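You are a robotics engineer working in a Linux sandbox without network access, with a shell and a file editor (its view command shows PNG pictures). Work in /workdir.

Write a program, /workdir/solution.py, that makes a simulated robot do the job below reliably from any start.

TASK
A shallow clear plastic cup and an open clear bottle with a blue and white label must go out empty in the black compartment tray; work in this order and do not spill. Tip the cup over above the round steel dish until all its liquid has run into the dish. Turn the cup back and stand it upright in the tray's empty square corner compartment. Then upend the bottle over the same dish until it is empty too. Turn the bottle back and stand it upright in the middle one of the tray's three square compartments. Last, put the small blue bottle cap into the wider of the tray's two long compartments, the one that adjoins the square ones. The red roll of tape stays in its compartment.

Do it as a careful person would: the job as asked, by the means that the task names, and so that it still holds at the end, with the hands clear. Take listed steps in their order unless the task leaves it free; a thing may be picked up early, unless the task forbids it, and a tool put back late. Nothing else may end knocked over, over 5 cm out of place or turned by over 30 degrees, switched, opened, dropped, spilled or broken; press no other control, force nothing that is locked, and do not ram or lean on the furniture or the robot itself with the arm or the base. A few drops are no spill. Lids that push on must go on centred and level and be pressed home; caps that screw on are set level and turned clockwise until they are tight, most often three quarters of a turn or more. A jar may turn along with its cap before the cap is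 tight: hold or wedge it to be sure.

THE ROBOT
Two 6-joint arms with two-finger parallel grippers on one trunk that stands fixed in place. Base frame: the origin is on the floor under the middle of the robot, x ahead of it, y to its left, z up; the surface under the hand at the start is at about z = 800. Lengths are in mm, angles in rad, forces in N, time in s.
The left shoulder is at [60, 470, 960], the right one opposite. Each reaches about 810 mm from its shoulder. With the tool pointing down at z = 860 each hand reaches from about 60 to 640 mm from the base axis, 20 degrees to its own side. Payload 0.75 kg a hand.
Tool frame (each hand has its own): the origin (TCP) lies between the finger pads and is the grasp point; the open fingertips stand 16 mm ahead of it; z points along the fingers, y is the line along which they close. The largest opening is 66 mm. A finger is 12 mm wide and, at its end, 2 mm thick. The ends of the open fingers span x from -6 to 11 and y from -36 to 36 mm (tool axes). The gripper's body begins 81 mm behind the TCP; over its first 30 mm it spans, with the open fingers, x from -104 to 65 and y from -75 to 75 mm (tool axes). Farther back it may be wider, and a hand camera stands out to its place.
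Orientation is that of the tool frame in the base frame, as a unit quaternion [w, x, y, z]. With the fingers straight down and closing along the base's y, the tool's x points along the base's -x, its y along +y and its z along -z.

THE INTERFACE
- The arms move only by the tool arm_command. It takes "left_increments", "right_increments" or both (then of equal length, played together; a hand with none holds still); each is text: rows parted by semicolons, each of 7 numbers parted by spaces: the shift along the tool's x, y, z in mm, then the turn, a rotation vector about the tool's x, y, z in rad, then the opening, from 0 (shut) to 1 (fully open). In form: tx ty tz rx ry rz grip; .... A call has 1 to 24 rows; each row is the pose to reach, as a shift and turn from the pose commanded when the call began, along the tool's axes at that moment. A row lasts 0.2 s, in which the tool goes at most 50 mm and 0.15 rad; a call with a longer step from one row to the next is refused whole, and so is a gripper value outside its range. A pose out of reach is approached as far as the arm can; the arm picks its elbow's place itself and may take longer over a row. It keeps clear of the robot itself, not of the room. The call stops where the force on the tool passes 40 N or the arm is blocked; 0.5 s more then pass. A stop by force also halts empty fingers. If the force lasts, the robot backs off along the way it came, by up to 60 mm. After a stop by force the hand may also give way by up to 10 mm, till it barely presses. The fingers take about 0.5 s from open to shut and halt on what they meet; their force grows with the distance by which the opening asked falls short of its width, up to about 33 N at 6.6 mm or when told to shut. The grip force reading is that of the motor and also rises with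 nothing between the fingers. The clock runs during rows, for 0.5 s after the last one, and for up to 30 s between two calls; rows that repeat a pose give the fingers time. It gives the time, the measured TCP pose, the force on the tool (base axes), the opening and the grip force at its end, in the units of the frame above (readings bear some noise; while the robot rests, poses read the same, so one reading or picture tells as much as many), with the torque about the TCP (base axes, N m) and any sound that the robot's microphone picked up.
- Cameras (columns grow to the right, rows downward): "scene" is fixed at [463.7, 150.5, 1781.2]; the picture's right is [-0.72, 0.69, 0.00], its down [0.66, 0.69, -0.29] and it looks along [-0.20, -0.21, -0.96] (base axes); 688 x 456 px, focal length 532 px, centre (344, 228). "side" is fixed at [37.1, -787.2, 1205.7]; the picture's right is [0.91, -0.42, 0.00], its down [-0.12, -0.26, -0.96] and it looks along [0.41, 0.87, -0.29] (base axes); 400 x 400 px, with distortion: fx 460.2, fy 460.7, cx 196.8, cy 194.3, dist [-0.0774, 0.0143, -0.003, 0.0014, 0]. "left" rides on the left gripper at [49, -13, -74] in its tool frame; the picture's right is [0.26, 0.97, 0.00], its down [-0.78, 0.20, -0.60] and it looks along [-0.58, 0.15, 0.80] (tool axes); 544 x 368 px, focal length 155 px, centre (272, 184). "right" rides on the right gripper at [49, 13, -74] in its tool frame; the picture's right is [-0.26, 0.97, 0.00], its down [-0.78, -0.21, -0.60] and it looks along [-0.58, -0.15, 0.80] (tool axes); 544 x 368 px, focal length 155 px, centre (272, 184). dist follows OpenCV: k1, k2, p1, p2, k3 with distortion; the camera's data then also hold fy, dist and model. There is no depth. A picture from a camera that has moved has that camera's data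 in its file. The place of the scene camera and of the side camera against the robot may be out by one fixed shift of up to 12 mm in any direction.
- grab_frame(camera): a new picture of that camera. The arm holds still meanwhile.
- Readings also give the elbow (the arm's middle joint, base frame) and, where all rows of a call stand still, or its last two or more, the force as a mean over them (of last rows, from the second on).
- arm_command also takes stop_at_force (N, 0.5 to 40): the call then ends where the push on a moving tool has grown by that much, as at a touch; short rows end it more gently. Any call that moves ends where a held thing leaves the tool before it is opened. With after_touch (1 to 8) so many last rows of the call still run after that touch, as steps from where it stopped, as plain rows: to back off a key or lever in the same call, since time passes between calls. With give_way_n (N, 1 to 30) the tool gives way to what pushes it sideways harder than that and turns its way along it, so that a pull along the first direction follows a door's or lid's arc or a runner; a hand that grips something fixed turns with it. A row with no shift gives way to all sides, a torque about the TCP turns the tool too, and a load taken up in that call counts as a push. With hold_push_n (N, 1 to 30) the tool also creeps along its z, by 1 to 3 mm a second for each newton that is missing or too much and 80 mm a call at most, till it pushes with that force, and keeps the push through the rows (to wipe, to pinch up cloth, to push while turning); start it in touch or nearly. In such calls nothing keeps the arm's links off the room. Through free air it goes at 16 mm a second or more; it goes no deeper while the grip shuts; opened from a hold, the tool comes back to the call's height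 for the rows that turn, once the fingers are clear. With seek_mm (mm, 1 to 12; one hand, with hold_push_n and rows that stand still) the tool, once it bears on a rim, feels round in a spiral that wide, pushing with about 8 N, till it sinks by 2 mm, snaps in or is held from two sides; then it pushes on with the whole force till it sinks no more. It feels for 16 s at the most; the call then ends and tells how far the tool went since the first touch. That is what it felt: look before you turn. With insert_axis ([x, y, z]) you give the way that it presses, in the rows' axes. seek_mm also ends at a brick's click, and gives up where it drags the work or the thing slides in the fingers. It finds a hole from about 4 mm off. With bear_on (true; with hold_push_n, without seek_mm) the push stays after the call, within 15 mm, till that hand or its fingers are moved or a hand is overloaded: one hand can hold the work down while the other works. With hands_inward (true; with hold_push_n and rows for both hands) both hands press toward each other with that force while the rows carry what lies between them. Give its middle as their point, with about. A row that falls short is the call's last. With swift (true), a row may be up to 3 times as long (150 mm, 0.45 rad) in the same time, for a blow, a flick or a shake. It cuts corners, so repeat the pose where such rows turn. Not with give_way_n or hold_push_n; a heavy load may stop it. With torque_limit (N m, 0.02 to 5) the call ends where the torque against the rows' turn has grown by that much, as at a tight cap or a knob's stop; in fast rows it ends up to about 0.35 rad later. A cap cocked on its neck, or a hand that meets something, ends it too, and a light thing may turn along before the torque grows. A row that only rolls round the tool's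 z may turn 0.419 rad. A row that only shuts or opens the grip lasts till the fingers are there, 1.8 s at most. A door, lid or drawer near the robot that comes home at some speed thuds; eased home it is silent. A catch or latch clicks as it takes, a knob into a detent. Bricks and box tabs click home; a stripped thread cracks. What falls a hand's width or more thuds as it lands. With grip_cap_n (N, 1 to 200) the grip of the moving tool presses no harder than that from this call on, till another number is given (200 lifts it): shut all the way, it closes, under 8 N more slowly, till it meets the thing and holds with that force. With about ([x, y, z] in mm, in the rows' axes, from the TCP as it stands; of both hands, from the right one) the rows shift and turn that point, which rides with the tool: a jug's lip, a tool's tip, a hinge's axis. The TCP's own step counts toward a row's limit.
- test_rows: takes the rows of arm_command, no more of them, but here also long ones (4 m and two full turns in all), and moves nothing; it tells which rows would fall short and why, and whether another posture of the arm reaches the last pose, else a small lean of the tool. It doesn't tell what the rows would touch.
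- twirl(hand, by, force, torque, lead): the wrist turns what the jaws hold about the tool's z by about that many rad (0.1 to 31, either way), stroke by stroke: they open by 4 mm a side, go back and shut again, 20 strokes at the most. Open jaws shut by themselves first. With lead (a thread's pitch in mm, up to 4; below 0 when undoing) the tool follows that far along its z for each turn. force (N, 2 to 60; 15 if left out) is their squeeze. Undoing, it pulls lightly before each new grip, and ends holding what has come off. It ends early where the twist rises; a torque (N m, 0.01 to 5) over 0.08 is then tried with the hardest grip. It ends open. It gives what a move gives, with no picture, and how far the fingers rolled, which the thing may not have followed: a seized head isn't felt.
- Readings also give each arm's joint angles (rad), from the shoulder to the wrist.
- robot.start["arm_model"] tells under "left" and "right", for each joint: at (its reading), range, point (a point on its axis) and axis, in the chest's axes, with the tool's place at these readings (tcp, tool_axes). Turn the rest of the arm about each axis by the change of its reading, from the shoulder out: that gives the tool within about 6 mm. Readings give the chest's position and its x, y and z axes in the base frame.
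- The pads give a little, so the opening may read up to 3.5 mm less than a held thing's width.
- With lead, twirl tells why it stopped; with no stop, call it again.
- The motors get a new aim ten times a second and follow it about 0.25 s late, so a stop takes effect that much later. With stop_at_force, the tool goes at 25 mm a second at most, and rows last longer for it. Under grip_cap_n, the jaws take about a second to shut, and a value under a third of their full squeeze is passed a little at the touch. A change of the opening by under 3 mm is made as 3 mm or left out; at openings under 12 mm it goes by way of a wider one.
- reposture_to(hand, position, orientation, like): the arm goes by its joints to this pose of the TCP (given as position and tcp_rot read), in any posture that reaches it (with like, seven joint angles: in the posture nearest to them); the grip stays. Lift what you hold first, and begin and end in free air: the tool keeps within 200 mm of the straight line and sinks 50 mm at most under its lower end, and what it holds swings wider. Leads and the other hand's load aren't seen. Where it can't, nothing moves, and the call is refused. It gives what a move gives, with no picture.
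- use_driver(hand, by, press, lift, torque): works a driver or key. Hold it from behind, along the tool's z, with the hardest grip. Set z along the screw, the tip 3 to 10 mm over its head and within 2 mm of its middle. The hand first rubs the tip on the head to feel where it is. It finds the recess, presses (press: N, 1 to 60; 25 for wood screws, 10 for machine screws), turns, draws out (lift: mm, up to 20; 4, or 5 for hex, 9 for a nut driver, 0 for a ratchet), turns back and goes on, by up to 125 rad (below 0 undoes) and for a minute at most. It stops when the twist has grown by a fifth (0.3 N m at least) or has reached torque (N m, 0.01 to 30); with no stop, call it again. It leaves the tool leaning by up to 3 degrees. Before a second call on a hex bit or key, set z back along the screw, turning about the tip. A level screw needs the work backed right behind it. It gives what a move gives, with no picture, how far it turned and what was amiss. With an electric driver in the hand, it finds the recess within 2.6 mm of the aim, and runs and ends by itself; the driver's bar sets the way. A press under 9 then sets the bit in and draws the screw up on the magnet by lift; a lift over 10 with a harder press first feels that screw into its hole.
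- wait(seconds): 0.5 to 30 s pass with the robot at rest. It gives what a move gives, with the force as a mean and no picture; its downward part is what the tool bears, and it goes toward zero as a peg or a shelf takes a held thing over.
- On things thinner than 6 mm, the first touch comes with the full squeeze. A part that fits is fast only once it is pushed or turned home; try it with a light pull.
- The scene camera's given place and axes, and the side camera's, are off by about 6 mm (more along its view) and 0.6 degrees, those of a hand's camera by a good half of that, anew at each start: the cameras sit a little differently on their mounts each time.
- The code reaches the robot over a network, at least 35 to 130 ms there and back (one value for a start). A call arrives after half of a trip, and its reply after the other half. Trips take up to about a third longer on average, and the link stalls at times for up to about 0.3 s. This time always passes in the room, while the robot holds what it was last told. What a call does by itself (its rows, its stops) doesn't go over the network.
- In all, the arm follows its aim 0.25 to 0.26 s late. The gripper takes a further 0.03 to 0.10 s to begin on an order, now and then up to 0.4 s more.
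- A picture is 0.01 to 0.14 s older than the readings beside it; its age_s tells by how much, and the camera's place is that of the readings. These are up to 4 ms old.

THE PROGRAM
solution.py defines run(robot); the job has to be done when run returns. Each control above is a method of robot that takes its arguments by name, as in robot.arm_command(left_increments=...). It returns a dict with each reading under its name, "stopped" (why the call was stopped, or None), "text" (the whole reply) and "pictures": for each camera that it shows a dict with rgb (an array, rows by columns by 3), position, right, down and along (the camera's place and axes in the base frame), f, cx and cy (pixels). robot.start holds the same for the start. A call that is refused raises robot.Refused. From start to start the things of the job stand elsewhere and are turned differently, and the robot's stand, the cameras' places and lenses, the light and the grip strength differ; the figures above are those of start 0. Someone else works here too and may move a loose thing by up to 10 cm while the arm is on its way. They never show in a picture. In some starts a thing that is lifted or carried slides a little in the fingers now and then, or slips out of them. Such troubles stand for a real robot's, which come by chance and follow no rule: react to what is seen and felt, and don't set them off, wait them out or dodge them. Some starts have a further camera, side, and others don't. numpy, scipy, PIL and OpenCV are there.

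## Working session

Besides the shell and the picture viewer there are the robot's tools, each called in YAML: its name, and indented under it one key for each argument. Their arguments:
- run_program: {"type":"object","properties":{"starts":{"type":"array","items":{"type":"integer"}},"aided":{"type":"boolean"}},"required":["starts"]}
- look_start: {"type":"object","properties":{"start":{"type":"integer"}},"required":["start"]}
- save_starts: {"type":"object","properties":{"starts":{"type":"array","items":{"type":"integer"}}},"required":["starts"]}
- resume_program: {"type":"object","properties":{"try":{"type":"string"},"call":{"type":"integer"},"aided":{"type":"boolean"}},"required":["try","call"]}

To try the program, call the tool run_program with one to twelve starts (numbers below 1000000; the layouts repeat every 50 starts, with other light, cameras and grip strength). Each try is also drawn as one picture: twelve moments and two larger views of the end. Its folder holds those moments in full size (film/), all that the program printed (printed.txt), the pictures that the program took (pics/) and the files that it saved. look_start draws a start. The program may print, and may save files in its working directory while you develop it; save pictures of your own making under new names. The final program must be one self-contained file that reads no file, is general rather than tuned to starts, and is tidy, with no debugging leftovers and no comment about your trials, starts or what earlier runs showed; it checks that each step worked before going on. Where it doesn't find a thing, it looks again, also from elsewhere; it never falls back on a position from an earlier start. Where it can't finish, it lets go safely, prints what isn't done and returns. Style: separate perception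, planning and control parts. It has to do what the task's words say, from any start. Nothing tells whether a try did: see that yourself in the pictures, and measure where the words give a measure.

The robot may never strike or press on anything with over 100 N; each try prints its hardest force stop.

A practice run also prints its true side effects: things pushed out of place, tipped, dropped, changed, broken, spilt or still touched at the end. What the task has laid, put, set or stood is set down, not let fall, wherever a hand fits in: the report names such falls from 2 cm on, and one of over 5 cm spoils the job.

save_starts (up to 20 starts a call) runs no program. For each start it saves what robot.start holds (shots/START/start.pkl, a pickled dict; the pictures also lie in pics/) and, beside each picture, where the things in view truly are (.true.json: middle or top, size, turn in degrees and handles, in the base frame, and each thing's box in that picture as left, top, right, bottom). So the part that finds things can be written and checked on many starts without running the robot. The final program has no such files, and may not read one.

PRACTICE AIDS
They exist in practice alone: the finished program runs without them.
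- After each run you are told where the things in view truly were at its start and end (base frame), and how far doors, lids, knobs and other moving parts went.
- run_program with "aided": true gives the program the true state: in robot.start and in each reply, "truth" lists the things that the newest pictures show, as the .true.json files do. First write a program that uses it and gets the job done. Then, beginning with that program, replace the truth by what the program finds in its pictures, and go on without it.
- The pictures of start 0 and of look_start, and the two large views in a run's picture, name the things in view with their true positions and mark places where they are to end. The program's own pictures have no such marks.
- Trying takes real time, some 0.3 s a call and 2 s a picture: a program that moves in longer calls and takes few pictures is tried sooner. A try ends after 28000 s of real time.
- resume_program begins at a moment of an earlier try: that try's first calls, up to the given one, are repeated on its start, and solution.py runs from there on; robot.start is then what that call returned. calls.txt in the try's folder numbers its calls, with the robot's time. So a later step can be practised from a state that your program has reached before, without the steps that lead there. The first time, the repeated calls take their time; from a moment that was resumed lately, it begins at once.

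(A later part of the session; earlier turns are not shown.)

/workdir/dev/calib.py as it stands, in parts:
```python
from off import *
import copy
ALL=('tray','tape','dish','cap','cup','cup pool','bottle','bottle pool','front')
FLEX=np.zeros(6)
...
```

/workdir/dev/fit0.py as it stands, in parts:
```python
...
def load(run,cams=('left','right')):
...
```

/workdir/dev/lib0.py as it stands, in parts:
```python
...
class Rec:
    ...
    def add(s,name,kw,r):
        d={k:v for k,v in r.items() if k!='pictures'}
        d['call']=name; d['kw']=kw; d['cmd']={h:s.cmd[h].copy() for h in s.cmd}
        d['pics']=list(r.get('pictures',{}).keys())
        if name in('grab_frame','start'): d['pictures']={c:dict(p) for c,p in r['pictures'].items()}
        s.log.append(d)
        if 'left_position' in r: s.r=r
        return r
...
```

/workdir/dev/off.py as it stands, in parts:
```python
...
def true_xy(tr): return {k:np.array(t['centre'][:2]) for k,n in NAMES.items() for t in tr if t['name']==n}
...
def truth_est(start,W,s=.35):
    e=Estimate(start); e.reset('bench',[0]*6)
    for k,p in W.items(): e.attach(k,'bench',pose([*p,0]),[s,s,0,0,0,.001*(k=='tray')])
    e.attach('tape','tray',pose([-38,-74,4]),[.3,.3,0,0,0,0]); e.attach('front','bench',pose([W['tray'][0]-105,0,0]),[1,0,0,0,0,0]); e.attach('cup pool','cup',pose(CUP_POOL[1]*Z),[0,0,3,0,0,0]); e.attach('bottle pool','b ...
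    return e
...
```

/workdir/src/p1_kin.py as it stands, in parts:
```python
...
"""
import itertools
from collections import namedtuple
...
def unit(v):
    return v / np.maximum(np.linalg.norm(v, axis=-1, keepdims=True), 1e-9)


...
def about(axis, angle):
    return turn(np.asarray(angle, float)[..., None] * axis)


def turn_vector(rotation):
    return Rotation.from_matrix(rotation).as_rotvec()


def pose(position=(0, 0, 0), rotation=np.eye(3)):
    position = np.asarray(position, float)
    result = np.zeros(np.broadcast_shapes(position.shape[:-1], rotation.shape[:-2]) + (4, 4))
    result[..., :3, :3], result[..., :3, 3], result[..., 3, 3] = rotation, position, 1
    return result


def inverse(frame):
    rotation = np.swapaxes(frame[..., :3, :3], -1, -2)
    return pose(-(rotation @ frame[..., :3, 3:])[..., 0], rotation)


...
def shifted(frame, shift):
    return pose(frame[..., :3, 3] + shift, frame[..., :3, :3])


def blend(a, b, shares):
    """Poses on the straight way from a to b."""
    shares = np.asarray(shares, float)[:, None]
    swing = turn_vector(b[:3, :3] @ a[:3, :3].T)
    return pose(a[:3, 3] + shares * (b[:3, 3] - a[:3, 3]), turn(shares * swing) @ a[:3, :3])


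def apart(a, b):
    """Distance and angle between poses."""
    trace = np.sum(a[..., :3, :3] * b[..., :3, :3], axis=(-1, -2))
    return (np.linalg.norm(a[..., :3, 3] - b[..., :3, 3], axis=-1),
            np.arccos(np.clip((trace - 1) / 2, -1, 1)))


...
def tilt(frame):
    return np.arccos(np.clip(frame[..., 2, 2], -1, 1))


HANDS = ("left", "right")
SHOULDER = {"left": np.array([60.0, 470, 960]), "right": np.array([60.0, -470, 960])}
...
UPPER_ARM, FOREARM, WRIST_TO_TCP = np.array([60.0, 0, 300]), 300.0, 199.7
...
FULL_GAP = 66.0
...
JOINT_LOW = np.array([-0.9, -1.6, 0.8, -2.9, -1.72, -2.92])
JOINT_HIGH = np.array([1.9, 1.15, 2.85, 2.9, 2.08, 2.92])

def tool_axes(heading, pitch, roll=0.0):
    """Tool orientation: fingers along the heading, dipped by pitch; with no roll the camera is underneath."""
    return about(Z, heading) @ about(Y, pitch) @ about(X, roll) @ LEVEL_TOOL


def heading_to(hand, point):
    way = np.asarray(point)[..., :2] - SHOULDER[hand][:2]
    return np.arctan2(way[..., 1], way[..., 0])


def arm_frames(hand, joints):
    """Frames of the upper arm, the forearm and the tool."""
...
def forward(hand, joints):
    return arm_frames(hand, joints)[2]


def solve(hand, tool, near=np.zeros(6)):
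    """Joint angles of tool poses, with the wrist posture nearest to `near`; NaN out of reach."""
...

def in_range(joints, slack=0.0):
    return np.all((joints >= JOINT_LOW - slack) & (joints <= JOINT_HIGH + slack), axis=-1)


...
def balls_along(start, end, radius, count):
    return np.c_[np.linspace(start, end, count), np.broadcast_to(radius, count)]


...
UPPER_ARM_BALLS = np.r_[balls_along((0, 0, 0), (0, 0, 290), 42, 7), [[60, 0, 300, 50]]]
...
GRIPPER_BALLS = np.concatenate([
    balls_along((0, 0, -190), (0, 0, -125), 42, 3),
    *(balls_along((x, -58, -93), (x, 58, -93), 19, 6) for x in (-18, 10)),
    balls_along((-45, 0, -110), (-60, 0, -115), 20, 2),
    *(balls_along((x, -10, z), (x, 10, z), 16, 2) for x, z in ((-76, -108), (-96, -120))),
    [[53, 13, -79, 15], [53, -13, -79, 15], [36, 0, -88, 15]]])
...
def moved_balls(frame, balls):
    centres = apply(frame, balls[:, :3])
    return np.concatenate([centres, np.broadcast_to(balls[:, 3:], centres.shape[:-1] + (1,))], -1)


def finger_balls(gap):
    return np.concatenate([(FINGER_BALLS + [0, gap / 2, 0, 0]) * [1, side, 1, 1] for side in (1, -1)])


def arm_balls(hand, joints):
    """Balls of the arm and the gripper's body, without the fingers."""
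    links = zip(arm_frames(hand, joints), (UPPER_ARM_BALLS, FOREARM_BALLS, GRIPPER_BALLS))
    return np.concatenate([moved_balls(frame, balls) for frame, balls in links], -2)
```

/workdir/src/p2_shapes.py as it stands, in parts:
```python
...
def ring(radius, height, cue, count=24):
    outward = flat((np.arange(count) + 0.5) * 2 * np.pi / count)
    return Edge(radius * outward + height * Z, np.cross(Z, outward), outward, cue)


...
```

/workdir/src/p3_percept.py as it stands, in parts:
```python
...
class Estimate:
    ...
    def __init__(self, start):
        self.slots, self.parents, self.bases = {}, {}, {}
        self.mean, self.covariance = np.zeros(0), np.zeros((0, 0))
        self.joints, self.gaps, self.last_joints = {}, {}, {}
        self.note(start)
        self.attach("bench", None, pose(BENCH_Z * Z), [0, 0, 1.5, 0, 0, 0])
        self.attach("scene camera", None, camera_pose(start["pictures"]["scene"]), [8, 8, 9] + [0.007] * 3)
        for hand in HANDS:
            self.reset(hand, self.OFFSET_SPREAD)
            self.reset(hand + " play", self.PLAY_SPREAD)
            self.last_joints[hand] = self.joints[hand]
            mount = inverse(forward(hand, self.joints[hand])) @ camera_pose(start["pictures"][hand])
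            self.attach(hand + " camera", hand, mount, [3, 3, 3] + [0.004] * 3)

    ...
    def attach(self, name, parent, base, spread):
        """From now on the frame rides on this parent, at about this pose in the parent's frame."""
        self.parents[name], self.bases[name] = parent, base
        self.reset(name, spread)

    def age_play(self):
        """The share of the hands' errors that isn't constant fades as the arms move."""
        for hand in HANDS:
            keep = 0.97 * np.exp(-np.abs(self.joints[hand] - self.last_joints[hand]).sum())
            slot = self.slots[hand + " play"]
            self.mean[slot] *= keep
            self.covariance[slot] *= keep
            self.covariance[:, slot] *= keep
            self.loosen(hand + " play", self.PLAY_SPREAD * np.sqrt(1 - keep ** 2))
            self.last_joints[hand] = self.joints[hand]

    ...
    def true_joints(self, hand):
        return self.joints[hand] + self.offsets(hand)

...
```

View /workdir/dev/m1.png

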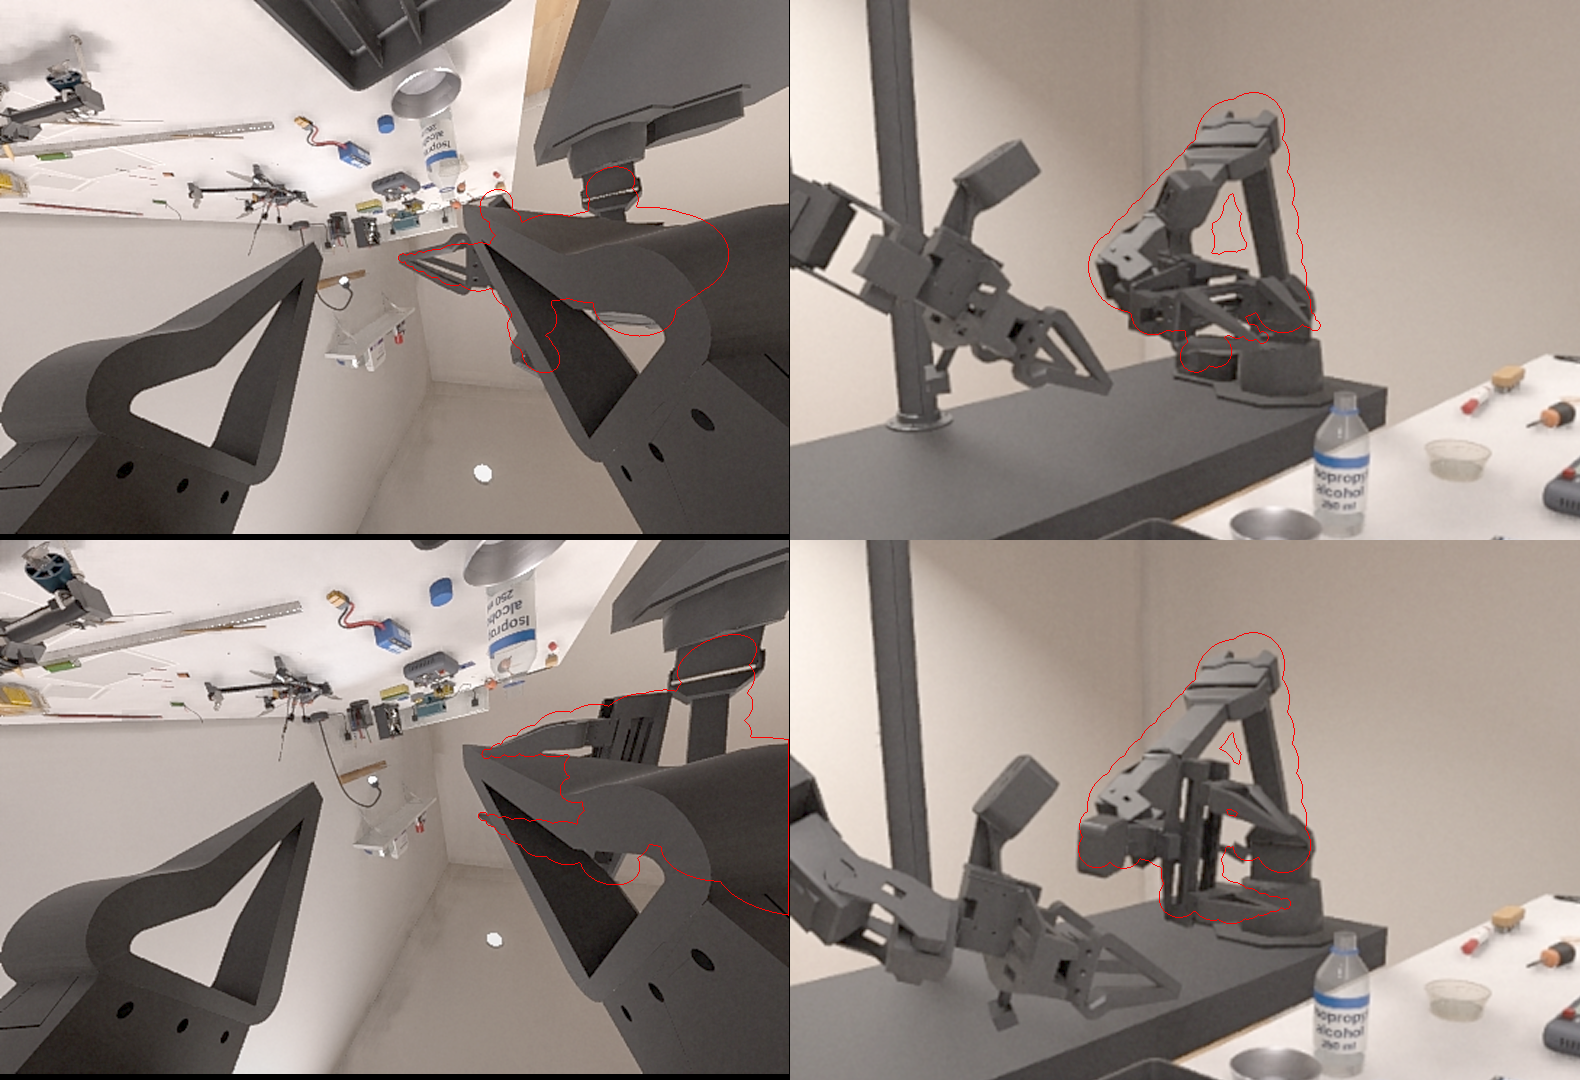

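```bash
cd /workdir; python - <<'E'
s=open('src/p1_kin.py').read()
s=s.replace("*(balls_along((x, -10, z), (x, 10, z), 16, 2) for x, z in ((-76, -108), (-96, -120))),","*(balls_along((x, -9, z), (x, 9, z), 19, 2) for x, z in ((-76, -108), (-94, -121))),")
s=s.replace('''def in_range(''','''def reach(hand, tool, joints):
    """Joint angles for a tool pose near that of `joints`. Where the wrist is straight, the heading gives way."""
    weights, seed = np.array([1, 1, 1, 150, 150, 40]), joints
    for _ in range(6):
        frames = forward(hand, joints + np.r_[np.zeros((1, 6)), 1e-4 * np.eye(6)])
        misses = weights * np.c_[tool[:3, 3] - frames[:, :3, 3],
                                 turn_vector(tool[:3, :3] @ np.swapaxes(frames[:, :3, :3], 1, 2))]
        slopes = (misses[0] - misses[1:]) / 1e-4
        joints = joints + np.linalg.solve(slopes @ slopes.T + 25 * np.eye(6), slopes @ misses[0] + 25 * (seed - joints))
    return joints


def straight_path(hand, joints, tool):
    """Joint angles along the straight way of the tool to a pose."""
    begin, path = forward(hand, joints), [joints]
    distance, angle = apart(begin, tool)
    for step in blend(begin, tool, np.linspace(0, 1, 2 + int(distance / 15 + angle / 0.15))[1:]):
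        path.append(reach(hand, step, path[-1]))
    return np.array(path)


def in_range(''')
open('src/p1_kin.py','w').write(s)
E
cat > src/p6_plan.py <<'E'


# ======================================================================================
# Planning
# ======================================================================================

def ball_ring(radius, height, size):
    return np.c_[ring(radius, height, None, 8).points, np.full(8, size)]


# The things as upright posts (radius, height) to keep clear of, and as balls while they are held.
POSTS = {"cup": [(40, 34)], "bottle": [(28, 108), (20, 124), (14, 148)], "dish": [(45, 36)], "cap": [(14, 16)]}
BODIES = {"cup": np.r_[ball_ring(33, 26, 8), ball_ring(24, 7, 7)],
          "bottle": np.r_[ball_ring(20, 8, 8), balls_along(30 * Z, 97 * Z, 28, 4), balls_along(124 * Z, 138 * Z, 13, 2)],
          "cap": ball_ring(7, 8, 8)}
TRAY_BOX, PLINTH_BOX = np.array([85, 120, 35]), np.array([195, 700, 845])
SAFE_CLEARANCE, LEAST_CLEARANCE = 25.0, 6.0

# A grip: the thing's pose in the tool frame, the way back from it in the thing's frame, and the jaws' opening.
Grip = namedtuple("Grip", "thing back gap")
Choice = namedtuple("Choice", "cost joints tool")


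class NoWay(Exception):
    """The planner has found no safe way."""


class Obstacles:
    """What one arm has to keep clear of, as flat-topped posts and boxes."""

    def __init__(self, estimate, hand):
        self.hand = hand
        names, posts = ["bench"], [(0, 0, 1e4, estimate.frame("bench")[2, 3])]
        for name, shape in POSTS.items():
            if estimate.stands(name):
                x, y, z = estimate.frame(name)[:3, 3]
                names += [name] * len(shape)
                posts += [(x, y, radius, z + height) for radius, height in shape]
        other = other_hand(hand)
        _, fore, tool = arm_frames(other, estimate.true_joints(other))
        for frame, balls in ((fore, balls_along(0 * X, FOREARM * X, 60, 4)), (tool, balls_along(-110 * Z, -25 * Z, [110, 65], 2))):
            names += ["arm"] * len(balls)
            posts += [(x, y, radius, z + radius) for x, y, z, radius in moved_balls(frame, balls)]
        self.posts, self.boxes = np.array(posts), [(np.eye(4), PLINTH_BOX)]
        if estimate.stands("tray"):
            self.boxes.append((estimate.frame("tray"), TRAY_BOX))
        self.names = np.array(names + ["plinth", "tray"][:len(self.boxes)])
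        self.tops = np.r_[self.posts[:, 3], [frame[2, 3] + box[2] for frame, box in self.boxes]]

    def gaps(self, balls):
        """Level distances from the balls' centres to the obstacles."""
        gaps = [np.hypot(balls[..., :1] - self.posts[:, 0], balls[..., 1:2] - self.posts[:, 1]) - self.posts[:, 2]]
        for frame, box in self.boxes:
            outside = np.abs((balls[..., :2] - frame[:2, 3]) @ frame[:2, :2]) - box[:2]
            gaps.append(np.linalg.norm(np.maximum(outside, 0), axis=-1, keepdims=True))
        return np.maximum(np.concatenate(gaps, -1), 0)

    def clearance(self, balls, but=()):
        above, gaps = balls[..., 2:3] - self.tops, self.gaps(balls)
        distances = np.where(gaps > 0, np.hypot(gaps, np.maximum(above, 0)), above) - balls[..., 3:]
        return distances[..., ~np.isin(self.names, but)].min((-1, -2))

    def lift(self, balls, margin):
        """How far the balls have to rise to be clear by the margin."""
        room = (balls[..., 3:] + margin) ** 2 - self.gaps(balls) ** 2
        return np.where(room > 0, self.tops + np.sqrt(np.abs(room)) - balls[..., 2:3], -np.inf).max((-1, -2))

    def arm_clearance(self, joints, tip_balls, but=()):
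        """The clearance of the whole arm. What is at its tip (tool frame) may touch the obstacles in `but`."""
        arm = arm_balls(self.hand, joints)[..., len(UPPER_ARM_BALLS):, :]
        return np.minimum(self.clearance(arm), self.clearance(moved_balls(forward(self.hand, joints), tip_balls), but))


def tip_balls(gap, name=None, thing=None):
    """The fingers, with what they hold."""
    return finger_balls(gap) if name is None else np.r_[finger_balls(gap), moved_balls(thing, BODIES[name])]


def posture_cost(joints):
    """Postures near a joint's limit, or with a rolled forearm, cost more."""
    room = np.minimum(joints - JOINT_LOW, JOINT_HIGH - joints)
    return np.sum(np.maximum(1 - room / 0.3, 0) ** 2, -1) + 0.3 * joints[..., 3] ** 2 + 0.03 * joints[..., 5] ** 2


def clearance_cost(clearance):
    return np.where(clearance < LEAST_CLEARANCE, np.inf, 3 * np.maximum(1 - clearance / SAFE_CLEARANCE, 0) ** 2)


def solve_paths(hand, tools):
    """Joint angles along each row of tool poses, and which rows the arm can follow."""
    joints = [solve(hand, tools[:, 0])]
    for k in range(1, tools.shape[1]):
        joints.append(solve(hand, tools[:, k], joints[-1]))
    joints = np.stack(joints, 1)
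    return joints, in_range(joints).all(1) & (np.abs(np.diff(joints, axis=1)).max((1, 2)) < 0.7)


def cheapest(obstacles, tools, tips, but, extra=0.0):
    """Of rows of tool poses, the one that the arm follows best."""
    joints, possible = solve_paths(obstacles.hand, tools)
    costs = np.where(possible, posture_cost(joints).max(1) + extra, np.inf)
    for batch in np.array_split(np.argsort(costs)[:possible.sum()], 1 + possible.sum() // 100):
        if len(batch):
            costs[batch] += clearance_cost(obstacles.arm_clearance(joints[batch], tips, but).min(1))
    best = costs.argmin()
    return Choice(costs[best], joints[best], tools[best])


def spun(feet, spins):
    return pose(feet, about(Z, spins))


CUP_SLOPE, CUP_PINCH, PAD_MIDDLE = np.radians(14), np.array([35.5, 25]), np.array([3.0, 0, 6])


def grips(name):
    """The ways to hold a thing. In each the tool heads along the thing's x."""
    if name == "cup":
        for side, pitch in itertools.product((1, -1), np.radians([40, 47, 55, 63])):
            lean = about(X, -side * CUP_SLOPE)
            axes = lean @ tool_axes(0, pitch)
            tool = pose(side * CUP_PINCH[0] * Y + CUP_PINCH[1] * Z - axes @ PAD_MIDDLE, axes)
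            yield Grip(inverse(tool), lean @ Z, 32.0)
    elif name == "bottle":
        for pitch in np.radians([12, 17, 23]):
            axes = tool_axes(0, pitch)
            yield Grip(inverse(pose(85 * Z + axes @ [-2, 0, 5], axes)), -X, FULL_GAP)
    else:
        for pitch in np.radians([90, 82, 74, 66, 58]):
            axes = tool_axes(0, pitch)
            yield Grip(inverse(pose(8 * Z - axes @ [4, 0, 11], axes)), Z, 54.0)


STAND_OFF = {"cup": 60.0, "bottle": 70.0, "cap": 60.0}


def plan_pick(obstacles, name, foot, grip):
    """From which side to take a thing: the postures at the stand-off, halfway and at the thing."""
    backs = pose(np.array([1, 0.5, 0])[:, None] * STAND_OFF[name] * grip.back)
    tools = spun(foot, np.radians(np.arange(-180, 180, 2)))[:, None] @ backs @ inverse(grip.thing)
    return cheapest(obstacles, tools, tip_balls(grip.gap), (name, "bench"))


def goal_frames(name, tray, tape_end):
    """The poses in which a thing may stand in its compartment, as the fingers need room beside it."""
    if name == "bottle":
        return tray @ spun([SQUARES_X, 0, TRAY_FLOOR], np.radians(np.arange(-180, 180, 2)))
    if name == "cup":
        spins = np.add.outer([45, 135, 225, 315], [-8, -4, 0, 4, 8]).ravel()
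        return tray @ spun([SQUARES_X - 1.5, -tape_end * (SQUARE_PITCH + 1.5), TRAY_FLOOR], np.radians(spins))
    return np.array([tray @ spun([LONG_X, y, TRAY_FLOOR], spin) for y in range(-60, 61, 20) for spin in (0, np.pi)])


HOVER = 48.0


def plan_place(obstacles, name, goals, thing, gap):
    """How to set a held thing down: the postures above the goal, halfway and at the goal."""
    tools = pose(np.array([1, 0.5, 0])[:, None] * HOVER * Z) @ goals[:, None] @ inverse(thing)
    return cheapest(obstacles, tools, finger_balls(gap), ("tray", "bench"))


# For pouring: the mouth (radius, height), the tilt from which it may run, and the tilt to reach.
Pour = namedtuple("Pour", "mouth runs_from ends_at")
POURS = {"cup": Pour((39.5, 33), np.radians(22), np.radians(112)),
         "bottle": Pour((10.5, 148), np.radians(70), np.radians(150))}
POUR_STEPS = 14


def pour_orientations(name, thing):
    """Rows of tool orientations that tip the held thing from upright to its full tilt."""
    upright, axis = thing[:3, :3].T, thing[:3, 2]
    pitch, roll = np.arcsin(-upright[2, 2]), np.arctan2(upright[2, 1], -upright[2, 0])
    rolls, rows = np.linspace(0, np.pi, 181), []
    for end_pitch, way, swing in itertools.product(np.radians(np.arange(-8, 57, 8)), (1, -1), (-0.6, -0.3, 0, 0.3, 0.6)):
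        enough = (tool_axes(0, end_pitch, roll + way * rolls) @ axis)[:, 2] < np.cos(POURS[name].ends_at)
        if enough.any():
            shares = np.linspace(0.05, 1, POUR_STEPS)
            rows.append(tool_axes(swing * (shares - 0.5), pitch + shares * (end_pitch - pitch),
                                  roll + shares * way * rolls[enough.argmax()]))
    return np.array(rows).reshape(-1, POUR_STEPS, 3, 3)


def plan_pour(obstacles, name, dish, thing, gap):
    """A way of tipping that keeps the lip low over the dish, and the fingers out of the stream."""
    (radius, height), runs_from, _ = POURS[name]
    headings = heading_to(obstacles.hand, dish) + np.radians(np.arange(-90, 91, 10))
    axes = (about(Z, headings)[:, None, None] @ pour_orientations(name, thing)).reshape(-1, POUR_STEPS, 3, 3)
    held = pose(rotation=axes) @ thing
    up, runs = held[..., :3, 2], tilt(held) > runs_from
    ahead = unit(up * [1, 1, 0])
    lips = held[..., :3, 3] + height * up + radius * (up[..., 2:] * ahead - np.sin(tilt(held))[..., None] * Z)
    tools = pose(dish + (POSTS["dish"][0][1] + 18) * Z - 8 * ahead - lips, axes)
    dry = np.all(~runs | (np.linalg.norm(lips, axis=-1) > 50), 1)
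    tools, runs = tools[dry], runs[dry]
    near = in_range(solve(obstacles.hand, shifted(tools, 30 * Z)), 0.25).all(1)
    tools, runs, tips = tools[near], runs[near], tip_balls(gap, name, thing)
    if not len(tools):
        return Choice(np.inf, None, None)
    lifts = np.array([obstacles.lift(moved_balls(row, np.r_[tips, GRIPPER_BALLS]), 20) for row in tools]).clip(0)
    steps = np.abs(np.subtract.outer(*[np.arange(POUR_STEPS)] * 2))
    lifts = (lifts[:, None] - 12 * steps).max(-1)
    return cheapest(obstacles, shifted(tools, lifts[..., None] * Z), tips, (), ((lifts * runs).max(1) / 40) ** 2)


def levelled(hand, paths, axis):
    """The paths, with the wrist turned so that the held thing's lean changes evenly from end to end."""
    probes, paths = np.r_[np.zeros((1, 6)), 1e-3 * np.eye(6)[3:]], paths.copy()
    for _ in range(3):
        leans = (forward(hand, paths[..., None, :] + probes)[..., :3, :3] @ axis)[..., :2]
        slopes = (leans[..., 1:, :] - leans[..., :1, :]) / 1e-3
        miss = leans[..., 0, :] - np.linspace(leans[:, 0, 0], leans[:, -1, 0], paths.shape[1], axis=1)
        square = np.swapaxes(slopes, -1, -2) @ slopes + 0.03 * np.eye(2)
        paths[..., 3:] -= (slopes @ np.linalg.solve(square, miss[..., None]))[..., 0]
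    return paths


def plan_transit(obstacles, start, goal, tips, axis=None):
    """A clear path between two postures, if need be up and over. `axis` (tool frame) is to stay upright."""
    hand = obstacles.hand

    def corners(joints):
        tool = forward(hand, joints)
        inward = unit((SHOULDER[hand] - tool[:3, 3]) * [1, 1, 0])
        return [joints] + [reach(hand, shifted(tool, up * Z + back * inward), joints)
                           for up, back in ((30, 0), (70, 0), (120, 0), (180, 0), (60, 60), (130, 60), (40, -60))]

    paths = np.array([np.r_[np.linspace(start, a, 7)[:-1], np.linspace(a, b, 30), np.linspace(b, goal, 7)[1:]]
                      for a, b in itertools.product(corners(start), corners(goal))])
    if axis is not None:
        paths = levelled(hand, paths, axis)
    tools = forward(hand, paths)
    clearances = obstacles.arm_clearance(paths, tips)
    from_start, from_goal = (apart(tools, tools[:, k, None])[0] for k in (0, -1))
    wanted = np.minimum(np.minimum(clearances[:, :1] + 0.25 * from_start, clearances[:, -1:] + 0.25 * from_goal), 35)
    short = (wanted - clearances).max(1)
    unsafe = ((clearances < np.minimum(wanted - 4, 10)).any(1) | ~in_range(paths[:, 1:-1], 0.1).all(1))
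    if axis is not None:
        leans = np.arccos((tools[..., :3, :3] @ axis)[..., 2].clip(-1, 1))
        unsafe |= leans.max(1) > leans[:, [0, -1]].max(1) + 0.12
    costs = np.where(unsafe, np.inf, apart(tools[:, 1:], tools[:, :-1])[0].sum(1) + 20 * short)
    if np.isinf(costs.min()):
        raise NoWay("no clear way for the %s arm" % hand)
    return paths[costs.argmin()]


def choose_grip(estimate, name, tape_end):
    """The hand and the grip that best suit taking the thing, emptying it and setting it down."""
    options = []
    for hand, grip in itertools.product(HANDS, grips(name)):
        obstacles = Obstacles(estimate, hand)
        pick = plan_pick(obstacles, name, estimate.frame(name)[:3, 3], grip)
        obstacles = obstacles.without(name)
        place = plan_place(obstacles, name, goal_frames(name, estimate.frame("tray"), tape_end), grip.thing, WIDTHS[name])
        options.append([pick.cost + place.cost, obstacles, grip])
    options = sorted((option for option in options if np.isfinite(option[0])), key=lambda option: option[0])
    if name in POURS:
        for option in options:
            option[0] += plan_pour(option[1], name, estimate.frame("dish")[:3, 3], option[2].thing, WIDTHS[name]).cost
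    cost, obstacles, grip = min(options, key=lambda option: option[0], default=(np.inf, None, None))
    if np.isinf(cost):
        raise NoWay("no grip for the " + name)
    return obstacles.hand, grip


WIDTHS = {"cup": 3.0, "bottle": 55.0, "cap": 28.0}
E
python - <<'E'
s=open('/workdir/src/p6_plan.py').read()
s=s.replace('''    def gaps(self, balls):''','''    def without(self, name):
        rest = copy.copy(self)
        rest.tops = np.where(self.names == name, 0, self.tops)
        return rest

    def gaps(self, balls):''')
open('/workdir/src/p6_plan.py','w').write(s)
s=open('/workdir/src/p1_kin.py').read()
s=s.replace("import itertools","import copy\nimport itertools").replace('''def tool_axes(''','''def other_hand(hand):
    return HANDS[1 - HANDS.index(hand)]


def tool_axes(''')
open('/workdir/src/p1_kin.py','w').write(s)
s=open('/workdir/src/p3_percept.py').read()
s=s.replace('''    def age_play(self):''','''    def stands(self, name):
        return self.parents.get(name) == "bench"

    def age_play(self):''').replace("[3, 3, 3] + [0.004] * 3","[3, 3, 3] + [0.005] * 3")
open('/workdir/src/p3_percept.py','w').write(s)
E
cd dev; cat > pl1.py <<'E'
from off import *
import json
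PARK=np.array([0,-0.3,1.7,0,1.5,0])
def world(s):
    st=pickle.load(open(f'../shots/{s}/start.pkl','rb')); W={}
    for f in glob.glob(f'../shots/{s}/pics/*.true.json'): W.update(true_xy(json.load(open(f))['things']))
    e=truth_est(st,W); e.joints={h:PARK for h in HANDS}; return e,W
def hpr(T):
    R=T[:3,:3]; return np.degrees([np.arctan2(R[1,2],R[0,2]),np.arcsin(-R[2,2]),np.arctan2(R[2,1],-R[2,0])]).round().astype(int)
if __name__=='__main__':
  for s in range(int(sys.argv[1]),40,2):
    e,W=world(s); line=f'{s:2d} {W["tray"].astype(int)}'; t=time.time()
    for name in ('cup','bottle','cap'):
        try:
            hand,g=choose_grip(e,name,-1); ob=Obstacles(e,hand); pick=plan_pick(ob,name,e.frame(name)[:3,3],g)
            plan_transit(ob,PARK,pick.joints[0],tip_balls(g.gap)); ob=ob.without(name); tips=tip_balls(WIDTHS[name],name,g.thing); ax=g.thing[:3,2]
            place=plan_place(ob,name,goal_frames(name,e.frame('tray'),-1),g.thing,WIDTHS[name])
            line+=f'|{hand[0]} p{hpr(pick.tool[-1])[1]},{hpr(pick.tool[-1])[2]} {pick.cost:.1f} {place.cost:.1f}'
            q=reach(hand,shifted(pick.tool[-1],30*Z),pick.joints[-1])
            if name in POURS:
                pour=plan_pour(ob,name,e.frame('dish')[:3,3],g.thing,WIDTHS[name]); line+=f' {pour.cost:.1f} e{hpr(pour.tool[-1])[1]},{hpr(pour.tool[-1])[2]} z{pour.tool[-1][2,3]-800:.0f}'
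                plan_transit(ob,q,pour.joints[0],tips,ax); q=pour.joints[0]
            plan_transit(ob,q,place.joints[0],tips,ax)
            e.attach(name,'bench',inverse(e.frame('bench'))@place.tool[-1]@g.thing,[1]*6)
        except NoWay as x: line+='|'+str(x)
    print(line,'%.0fs'%(time.time()-t),flush=True)
E
export OMP_NUM_THREADS=1 OPENBLAS_NUM_THREADS=1; python pl1.py 0 > d0.txt 2>&1 & python pl1.py 1 > d1.txt 2>&1; wait; sort -n d0.txt d1.txt
```

```text
 0 [ 385 -230]|l p39,18 0.0 1.3 2.3 e0,-101 z156|r p23,0 0.4 0.2 4.9 e0,-161 z169|r p58,0 0.8 0.3 8s
 1 [ 335 -230]|l p53,-23 0.2 0.0 0.7 e8,121 z122|l p23,0 0.0 0.7 4.9 e0,-161 z155|r p58,0 0.0 0.3 11s
 2 [ 335 -230]|r p53,-23 0.1 0.2 0.6 e-8,94 z130|l p23,0 0.0 0.7 4.9 e0,-161 z131|r p58,0 1.9 0.3 12s
 3 [ 385 -130]|l p53,-23 0.2 0.0 0.7 e0,106 z126|l p23,0 0.0 0.2 5.0 e-8,-153 z147|no grip for the cap 10s
 4 [ 335 -130]|l p60,-29 0.0 0.0 0.7 e0,110 z125|l p23,0 0.0 0.2 4.9 e0,-161 z149|no grip for the cap 9s
 5 [ 335 -230]|l p60,29 0.0 0.5 3.3 e8,-145 z110|r p23,0 0.4 0.5 4.9 e0,-161 z169|r p66,0 0.2 0.6 7s
 6 [ 335 -130]|l p60,29 0.0 0.2 1.0 e-8,-92 z133|l p23,0 0.2 0.2 4.9 e0,161 z131|no grip for the cap 10s
 7 [ 385 -180]|l p53,23 0.0 0.2 0.6 e0,-106 z126|l p23,0 0.0 0.3 4.9 e0,-161 z131|no grip for the cap 9s
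 8 [ 385 -180]|l p60,-29 0.0 0.0 0.6 e-8,92 z126|l p23,0 0.0 0.3 4.9 e0,-161 z131|no grip for the cap 9s
 9 [ 335 -230]|l p60,29 0.0 0.3 2.1 e8,-145 z137|r p23,0 0.1 0.5 4.9 e0,-161 z169|r p66,0 0.2 0.6 8s
10 [ 335 -230]|l p53,-23 0.0 0.8 0.7 e-8,94 z133|r p23,0 0.0 0.5 4.9 e0,-161 z169|r p66,0 0.0 0.6 9s
11 [ 385 -180]|l p60,-29 0.0 0.0 0.6 e-8,92 z126|l p23,0 0.0 0.3 4.9 e0,-161 z131|no grip for the cap 9s
12 [ 335 -130]|l p53,-23 0.3 0.1 0.7 e0,106 z143|l p23,0 0.2 0.2 5.0 e-8,153 z168|no grip for the cap 9s
13 [ 335 -230]|l p60,29 0.2 0.3 1.8 e8,-145 z121|l p23,0 0.1 0.7 4.9 e0,-161 z131|r p58,0 0.0 0.3 7s
14 [ 335 -180]|l p60,-29 0.2 0.0 0.7 e-8,92 z126|l p23,0 0.0 0.2 4.9 e0,161 z144|r p58,0 0.0 0.3 10s
15 [ 335 -180]|l p60,-29 0.2 0.0 0.6 e-8,92 z126|l p23,0 0.0 0.2 4.9 e0,-161 z144|r p58,0 0.0 0.3 9s
16 [ 385 -130]|l p53,-23 0.2 0.0 0.7 e0,106 z126|l p23,0 0.0 0.2 5.0 e0,-161 z131|no grip for the cap 8s
17 [ 335 -130]|l p60,-29 0.2 0.0 0.6 e-8,92 z126|l p23,0 0.2 0.2 4.9 e0,161 z131|no grip for the cap 8s
18 [ 335 -180]|l p60,29 0.2 0.1 0.6 e-8,-92 z145|r p23,0 0.4 0.2 4.9 e0,-161 z165|r p58,0 0.0 0.3 10s
19 [ 335 -180]|l p60,-29 0.0 0.0 0.6 e0,110 z125|l p23,0 0.0 0.2 4.9 e0,-161 z131|r p58,0 0.0 0.3 12s
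20 [ 385 -230]|l p53,-23 0.2 0.1 0.8 e8,121 z122|r p17,0 0.2 0.3 4.8 e8,-164 z123|r p58,0 0.0 0.3 10s
21 [ 385 -180]|l p60,-29 0.0 0.0 0.6 e-8,92 z126|l p23,0 0.0 0.3 4.9 e0,-161 z131|no grip for the cap 8s
22 [ 335 -180]|l p60,29 0.0 0.1 3.0 e8,-145 z142|l p23,0 0.1 0.2 4.9 e0,161 z131|r p58,0 1.5 0.3 10s
23 [ 385 -130]|l p53,-23 0.2 0.0 0.7 e0,106 z126|l p23,0 0.0 0.2 5.0 e-8,-153 z147|no grip for the cap 9s
24 [ 335 -130]|l p60,29 0.2 0.2 0.7 e0,-110 z143|l p23,0 0.1 0.2 4.9 e0,161 z160|no grip for the cap 8s
25 [ 335 -180]|l p60,-29 0.0 0.1 0.6 e-8,92 z126|l p23,0 0.0 0.2 4.9 e0,161 z131|r p58,0 1.1 0.3 10s
26 [ 335 -230]|l p60,-29 0.0 0.1 0.8 e-8,92 z133|l p23,0 0.0 0.7 4.9 e0,-161 z131|r p66,0 0.1 0.6 10s
27 [ 335 -130]|l p60,-29 0.0 0.1 0.7 e-8,92 z126|l p23,0 0.1 0.2 4.9 e0,161 z131|no grip for the cap 8s
28 [ 335 -230]|l p60,29 0.2 0.3 2.4 e8,-145 z131|r p23,0 0.0 0.5 4.9 e0,-161 z169|r p66,0 0.2 0.6 9s
29 [ 335 -130]|l p60,-29 0.2 0.0 0.7 e-8,92 z126|l p23,0 0.4 0.2 4.9 e0,161 z131|no grip for the cap 7s
30 [ 385 -230]|l p53,-23 0.0 0.1 0.7 e0,106 z126|r p23,0 0.5 0.2 4.9 e0,-161 z161|r p58,0 0.0 0.3 9s
31 [ 335 -130]|l p60,29 0.2 0.2 0.7 e0,-110 z125|l p23,0 0.1 0.2 5.0 e-8,153 z147|no grip for the cap 9s
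32 [ 335 -180]|l p60,-29 0.2 0.0 0.7 e-8,92 z126|l p23,0 0.0 0.2 4.9 e0,-161 z131|r p58,0 0.0 0.3 8s
33 [ 335 -130]|l p60,29 0.2 0.2 2.3 e8,-145 z119|r p23,0 0.4 0.1 4.9 e0,-161 z169|no grip for the cap 7s
34 [ 335 -180]|r p60,29 0.2 0.1 0.8 e-8,-92 z143|l p23,0 0.0 0.2 4.9 e0,161 z131|r p58,0 1.5 0.3 10s
35 [ 335 -130]|l p60,29 0.0 0.2 1.2 e8,-145 z110|r p23,0 0.1 0.1 4.9 e0,-161 z169|no grip for the cap 9s
36 [ 385 -230]|l p53,-23 0.2 0.1 0.7 e-8,94 z125|r p12,0 0.7 0.4 4.8 e16,-170 z134|r p66,0 0.9 0.6 8s
37 [ 335 -180]|l p60,29 0.0 0.1 3.0 e8,-145 z153|l p23,0 0.1 0.2 4.9 e0,161 z131|r p58,0 1.5 0.3 7s
38 [ 335 -180]|l p60,-29 0.0 0.1 0.6 e-8,92 z126|l p23,0 0.0 0.2 4.9 e0,161 z131|r p58,0 0.0 0.3 8s
39 [ 335 -230]|l p60,-29 0.2 0.1 0.6 e-8,92 z126|r p23,0 0.0 0.5 4.9 e0,-161 z165|r p58,0 0.0 0.3 8s
```

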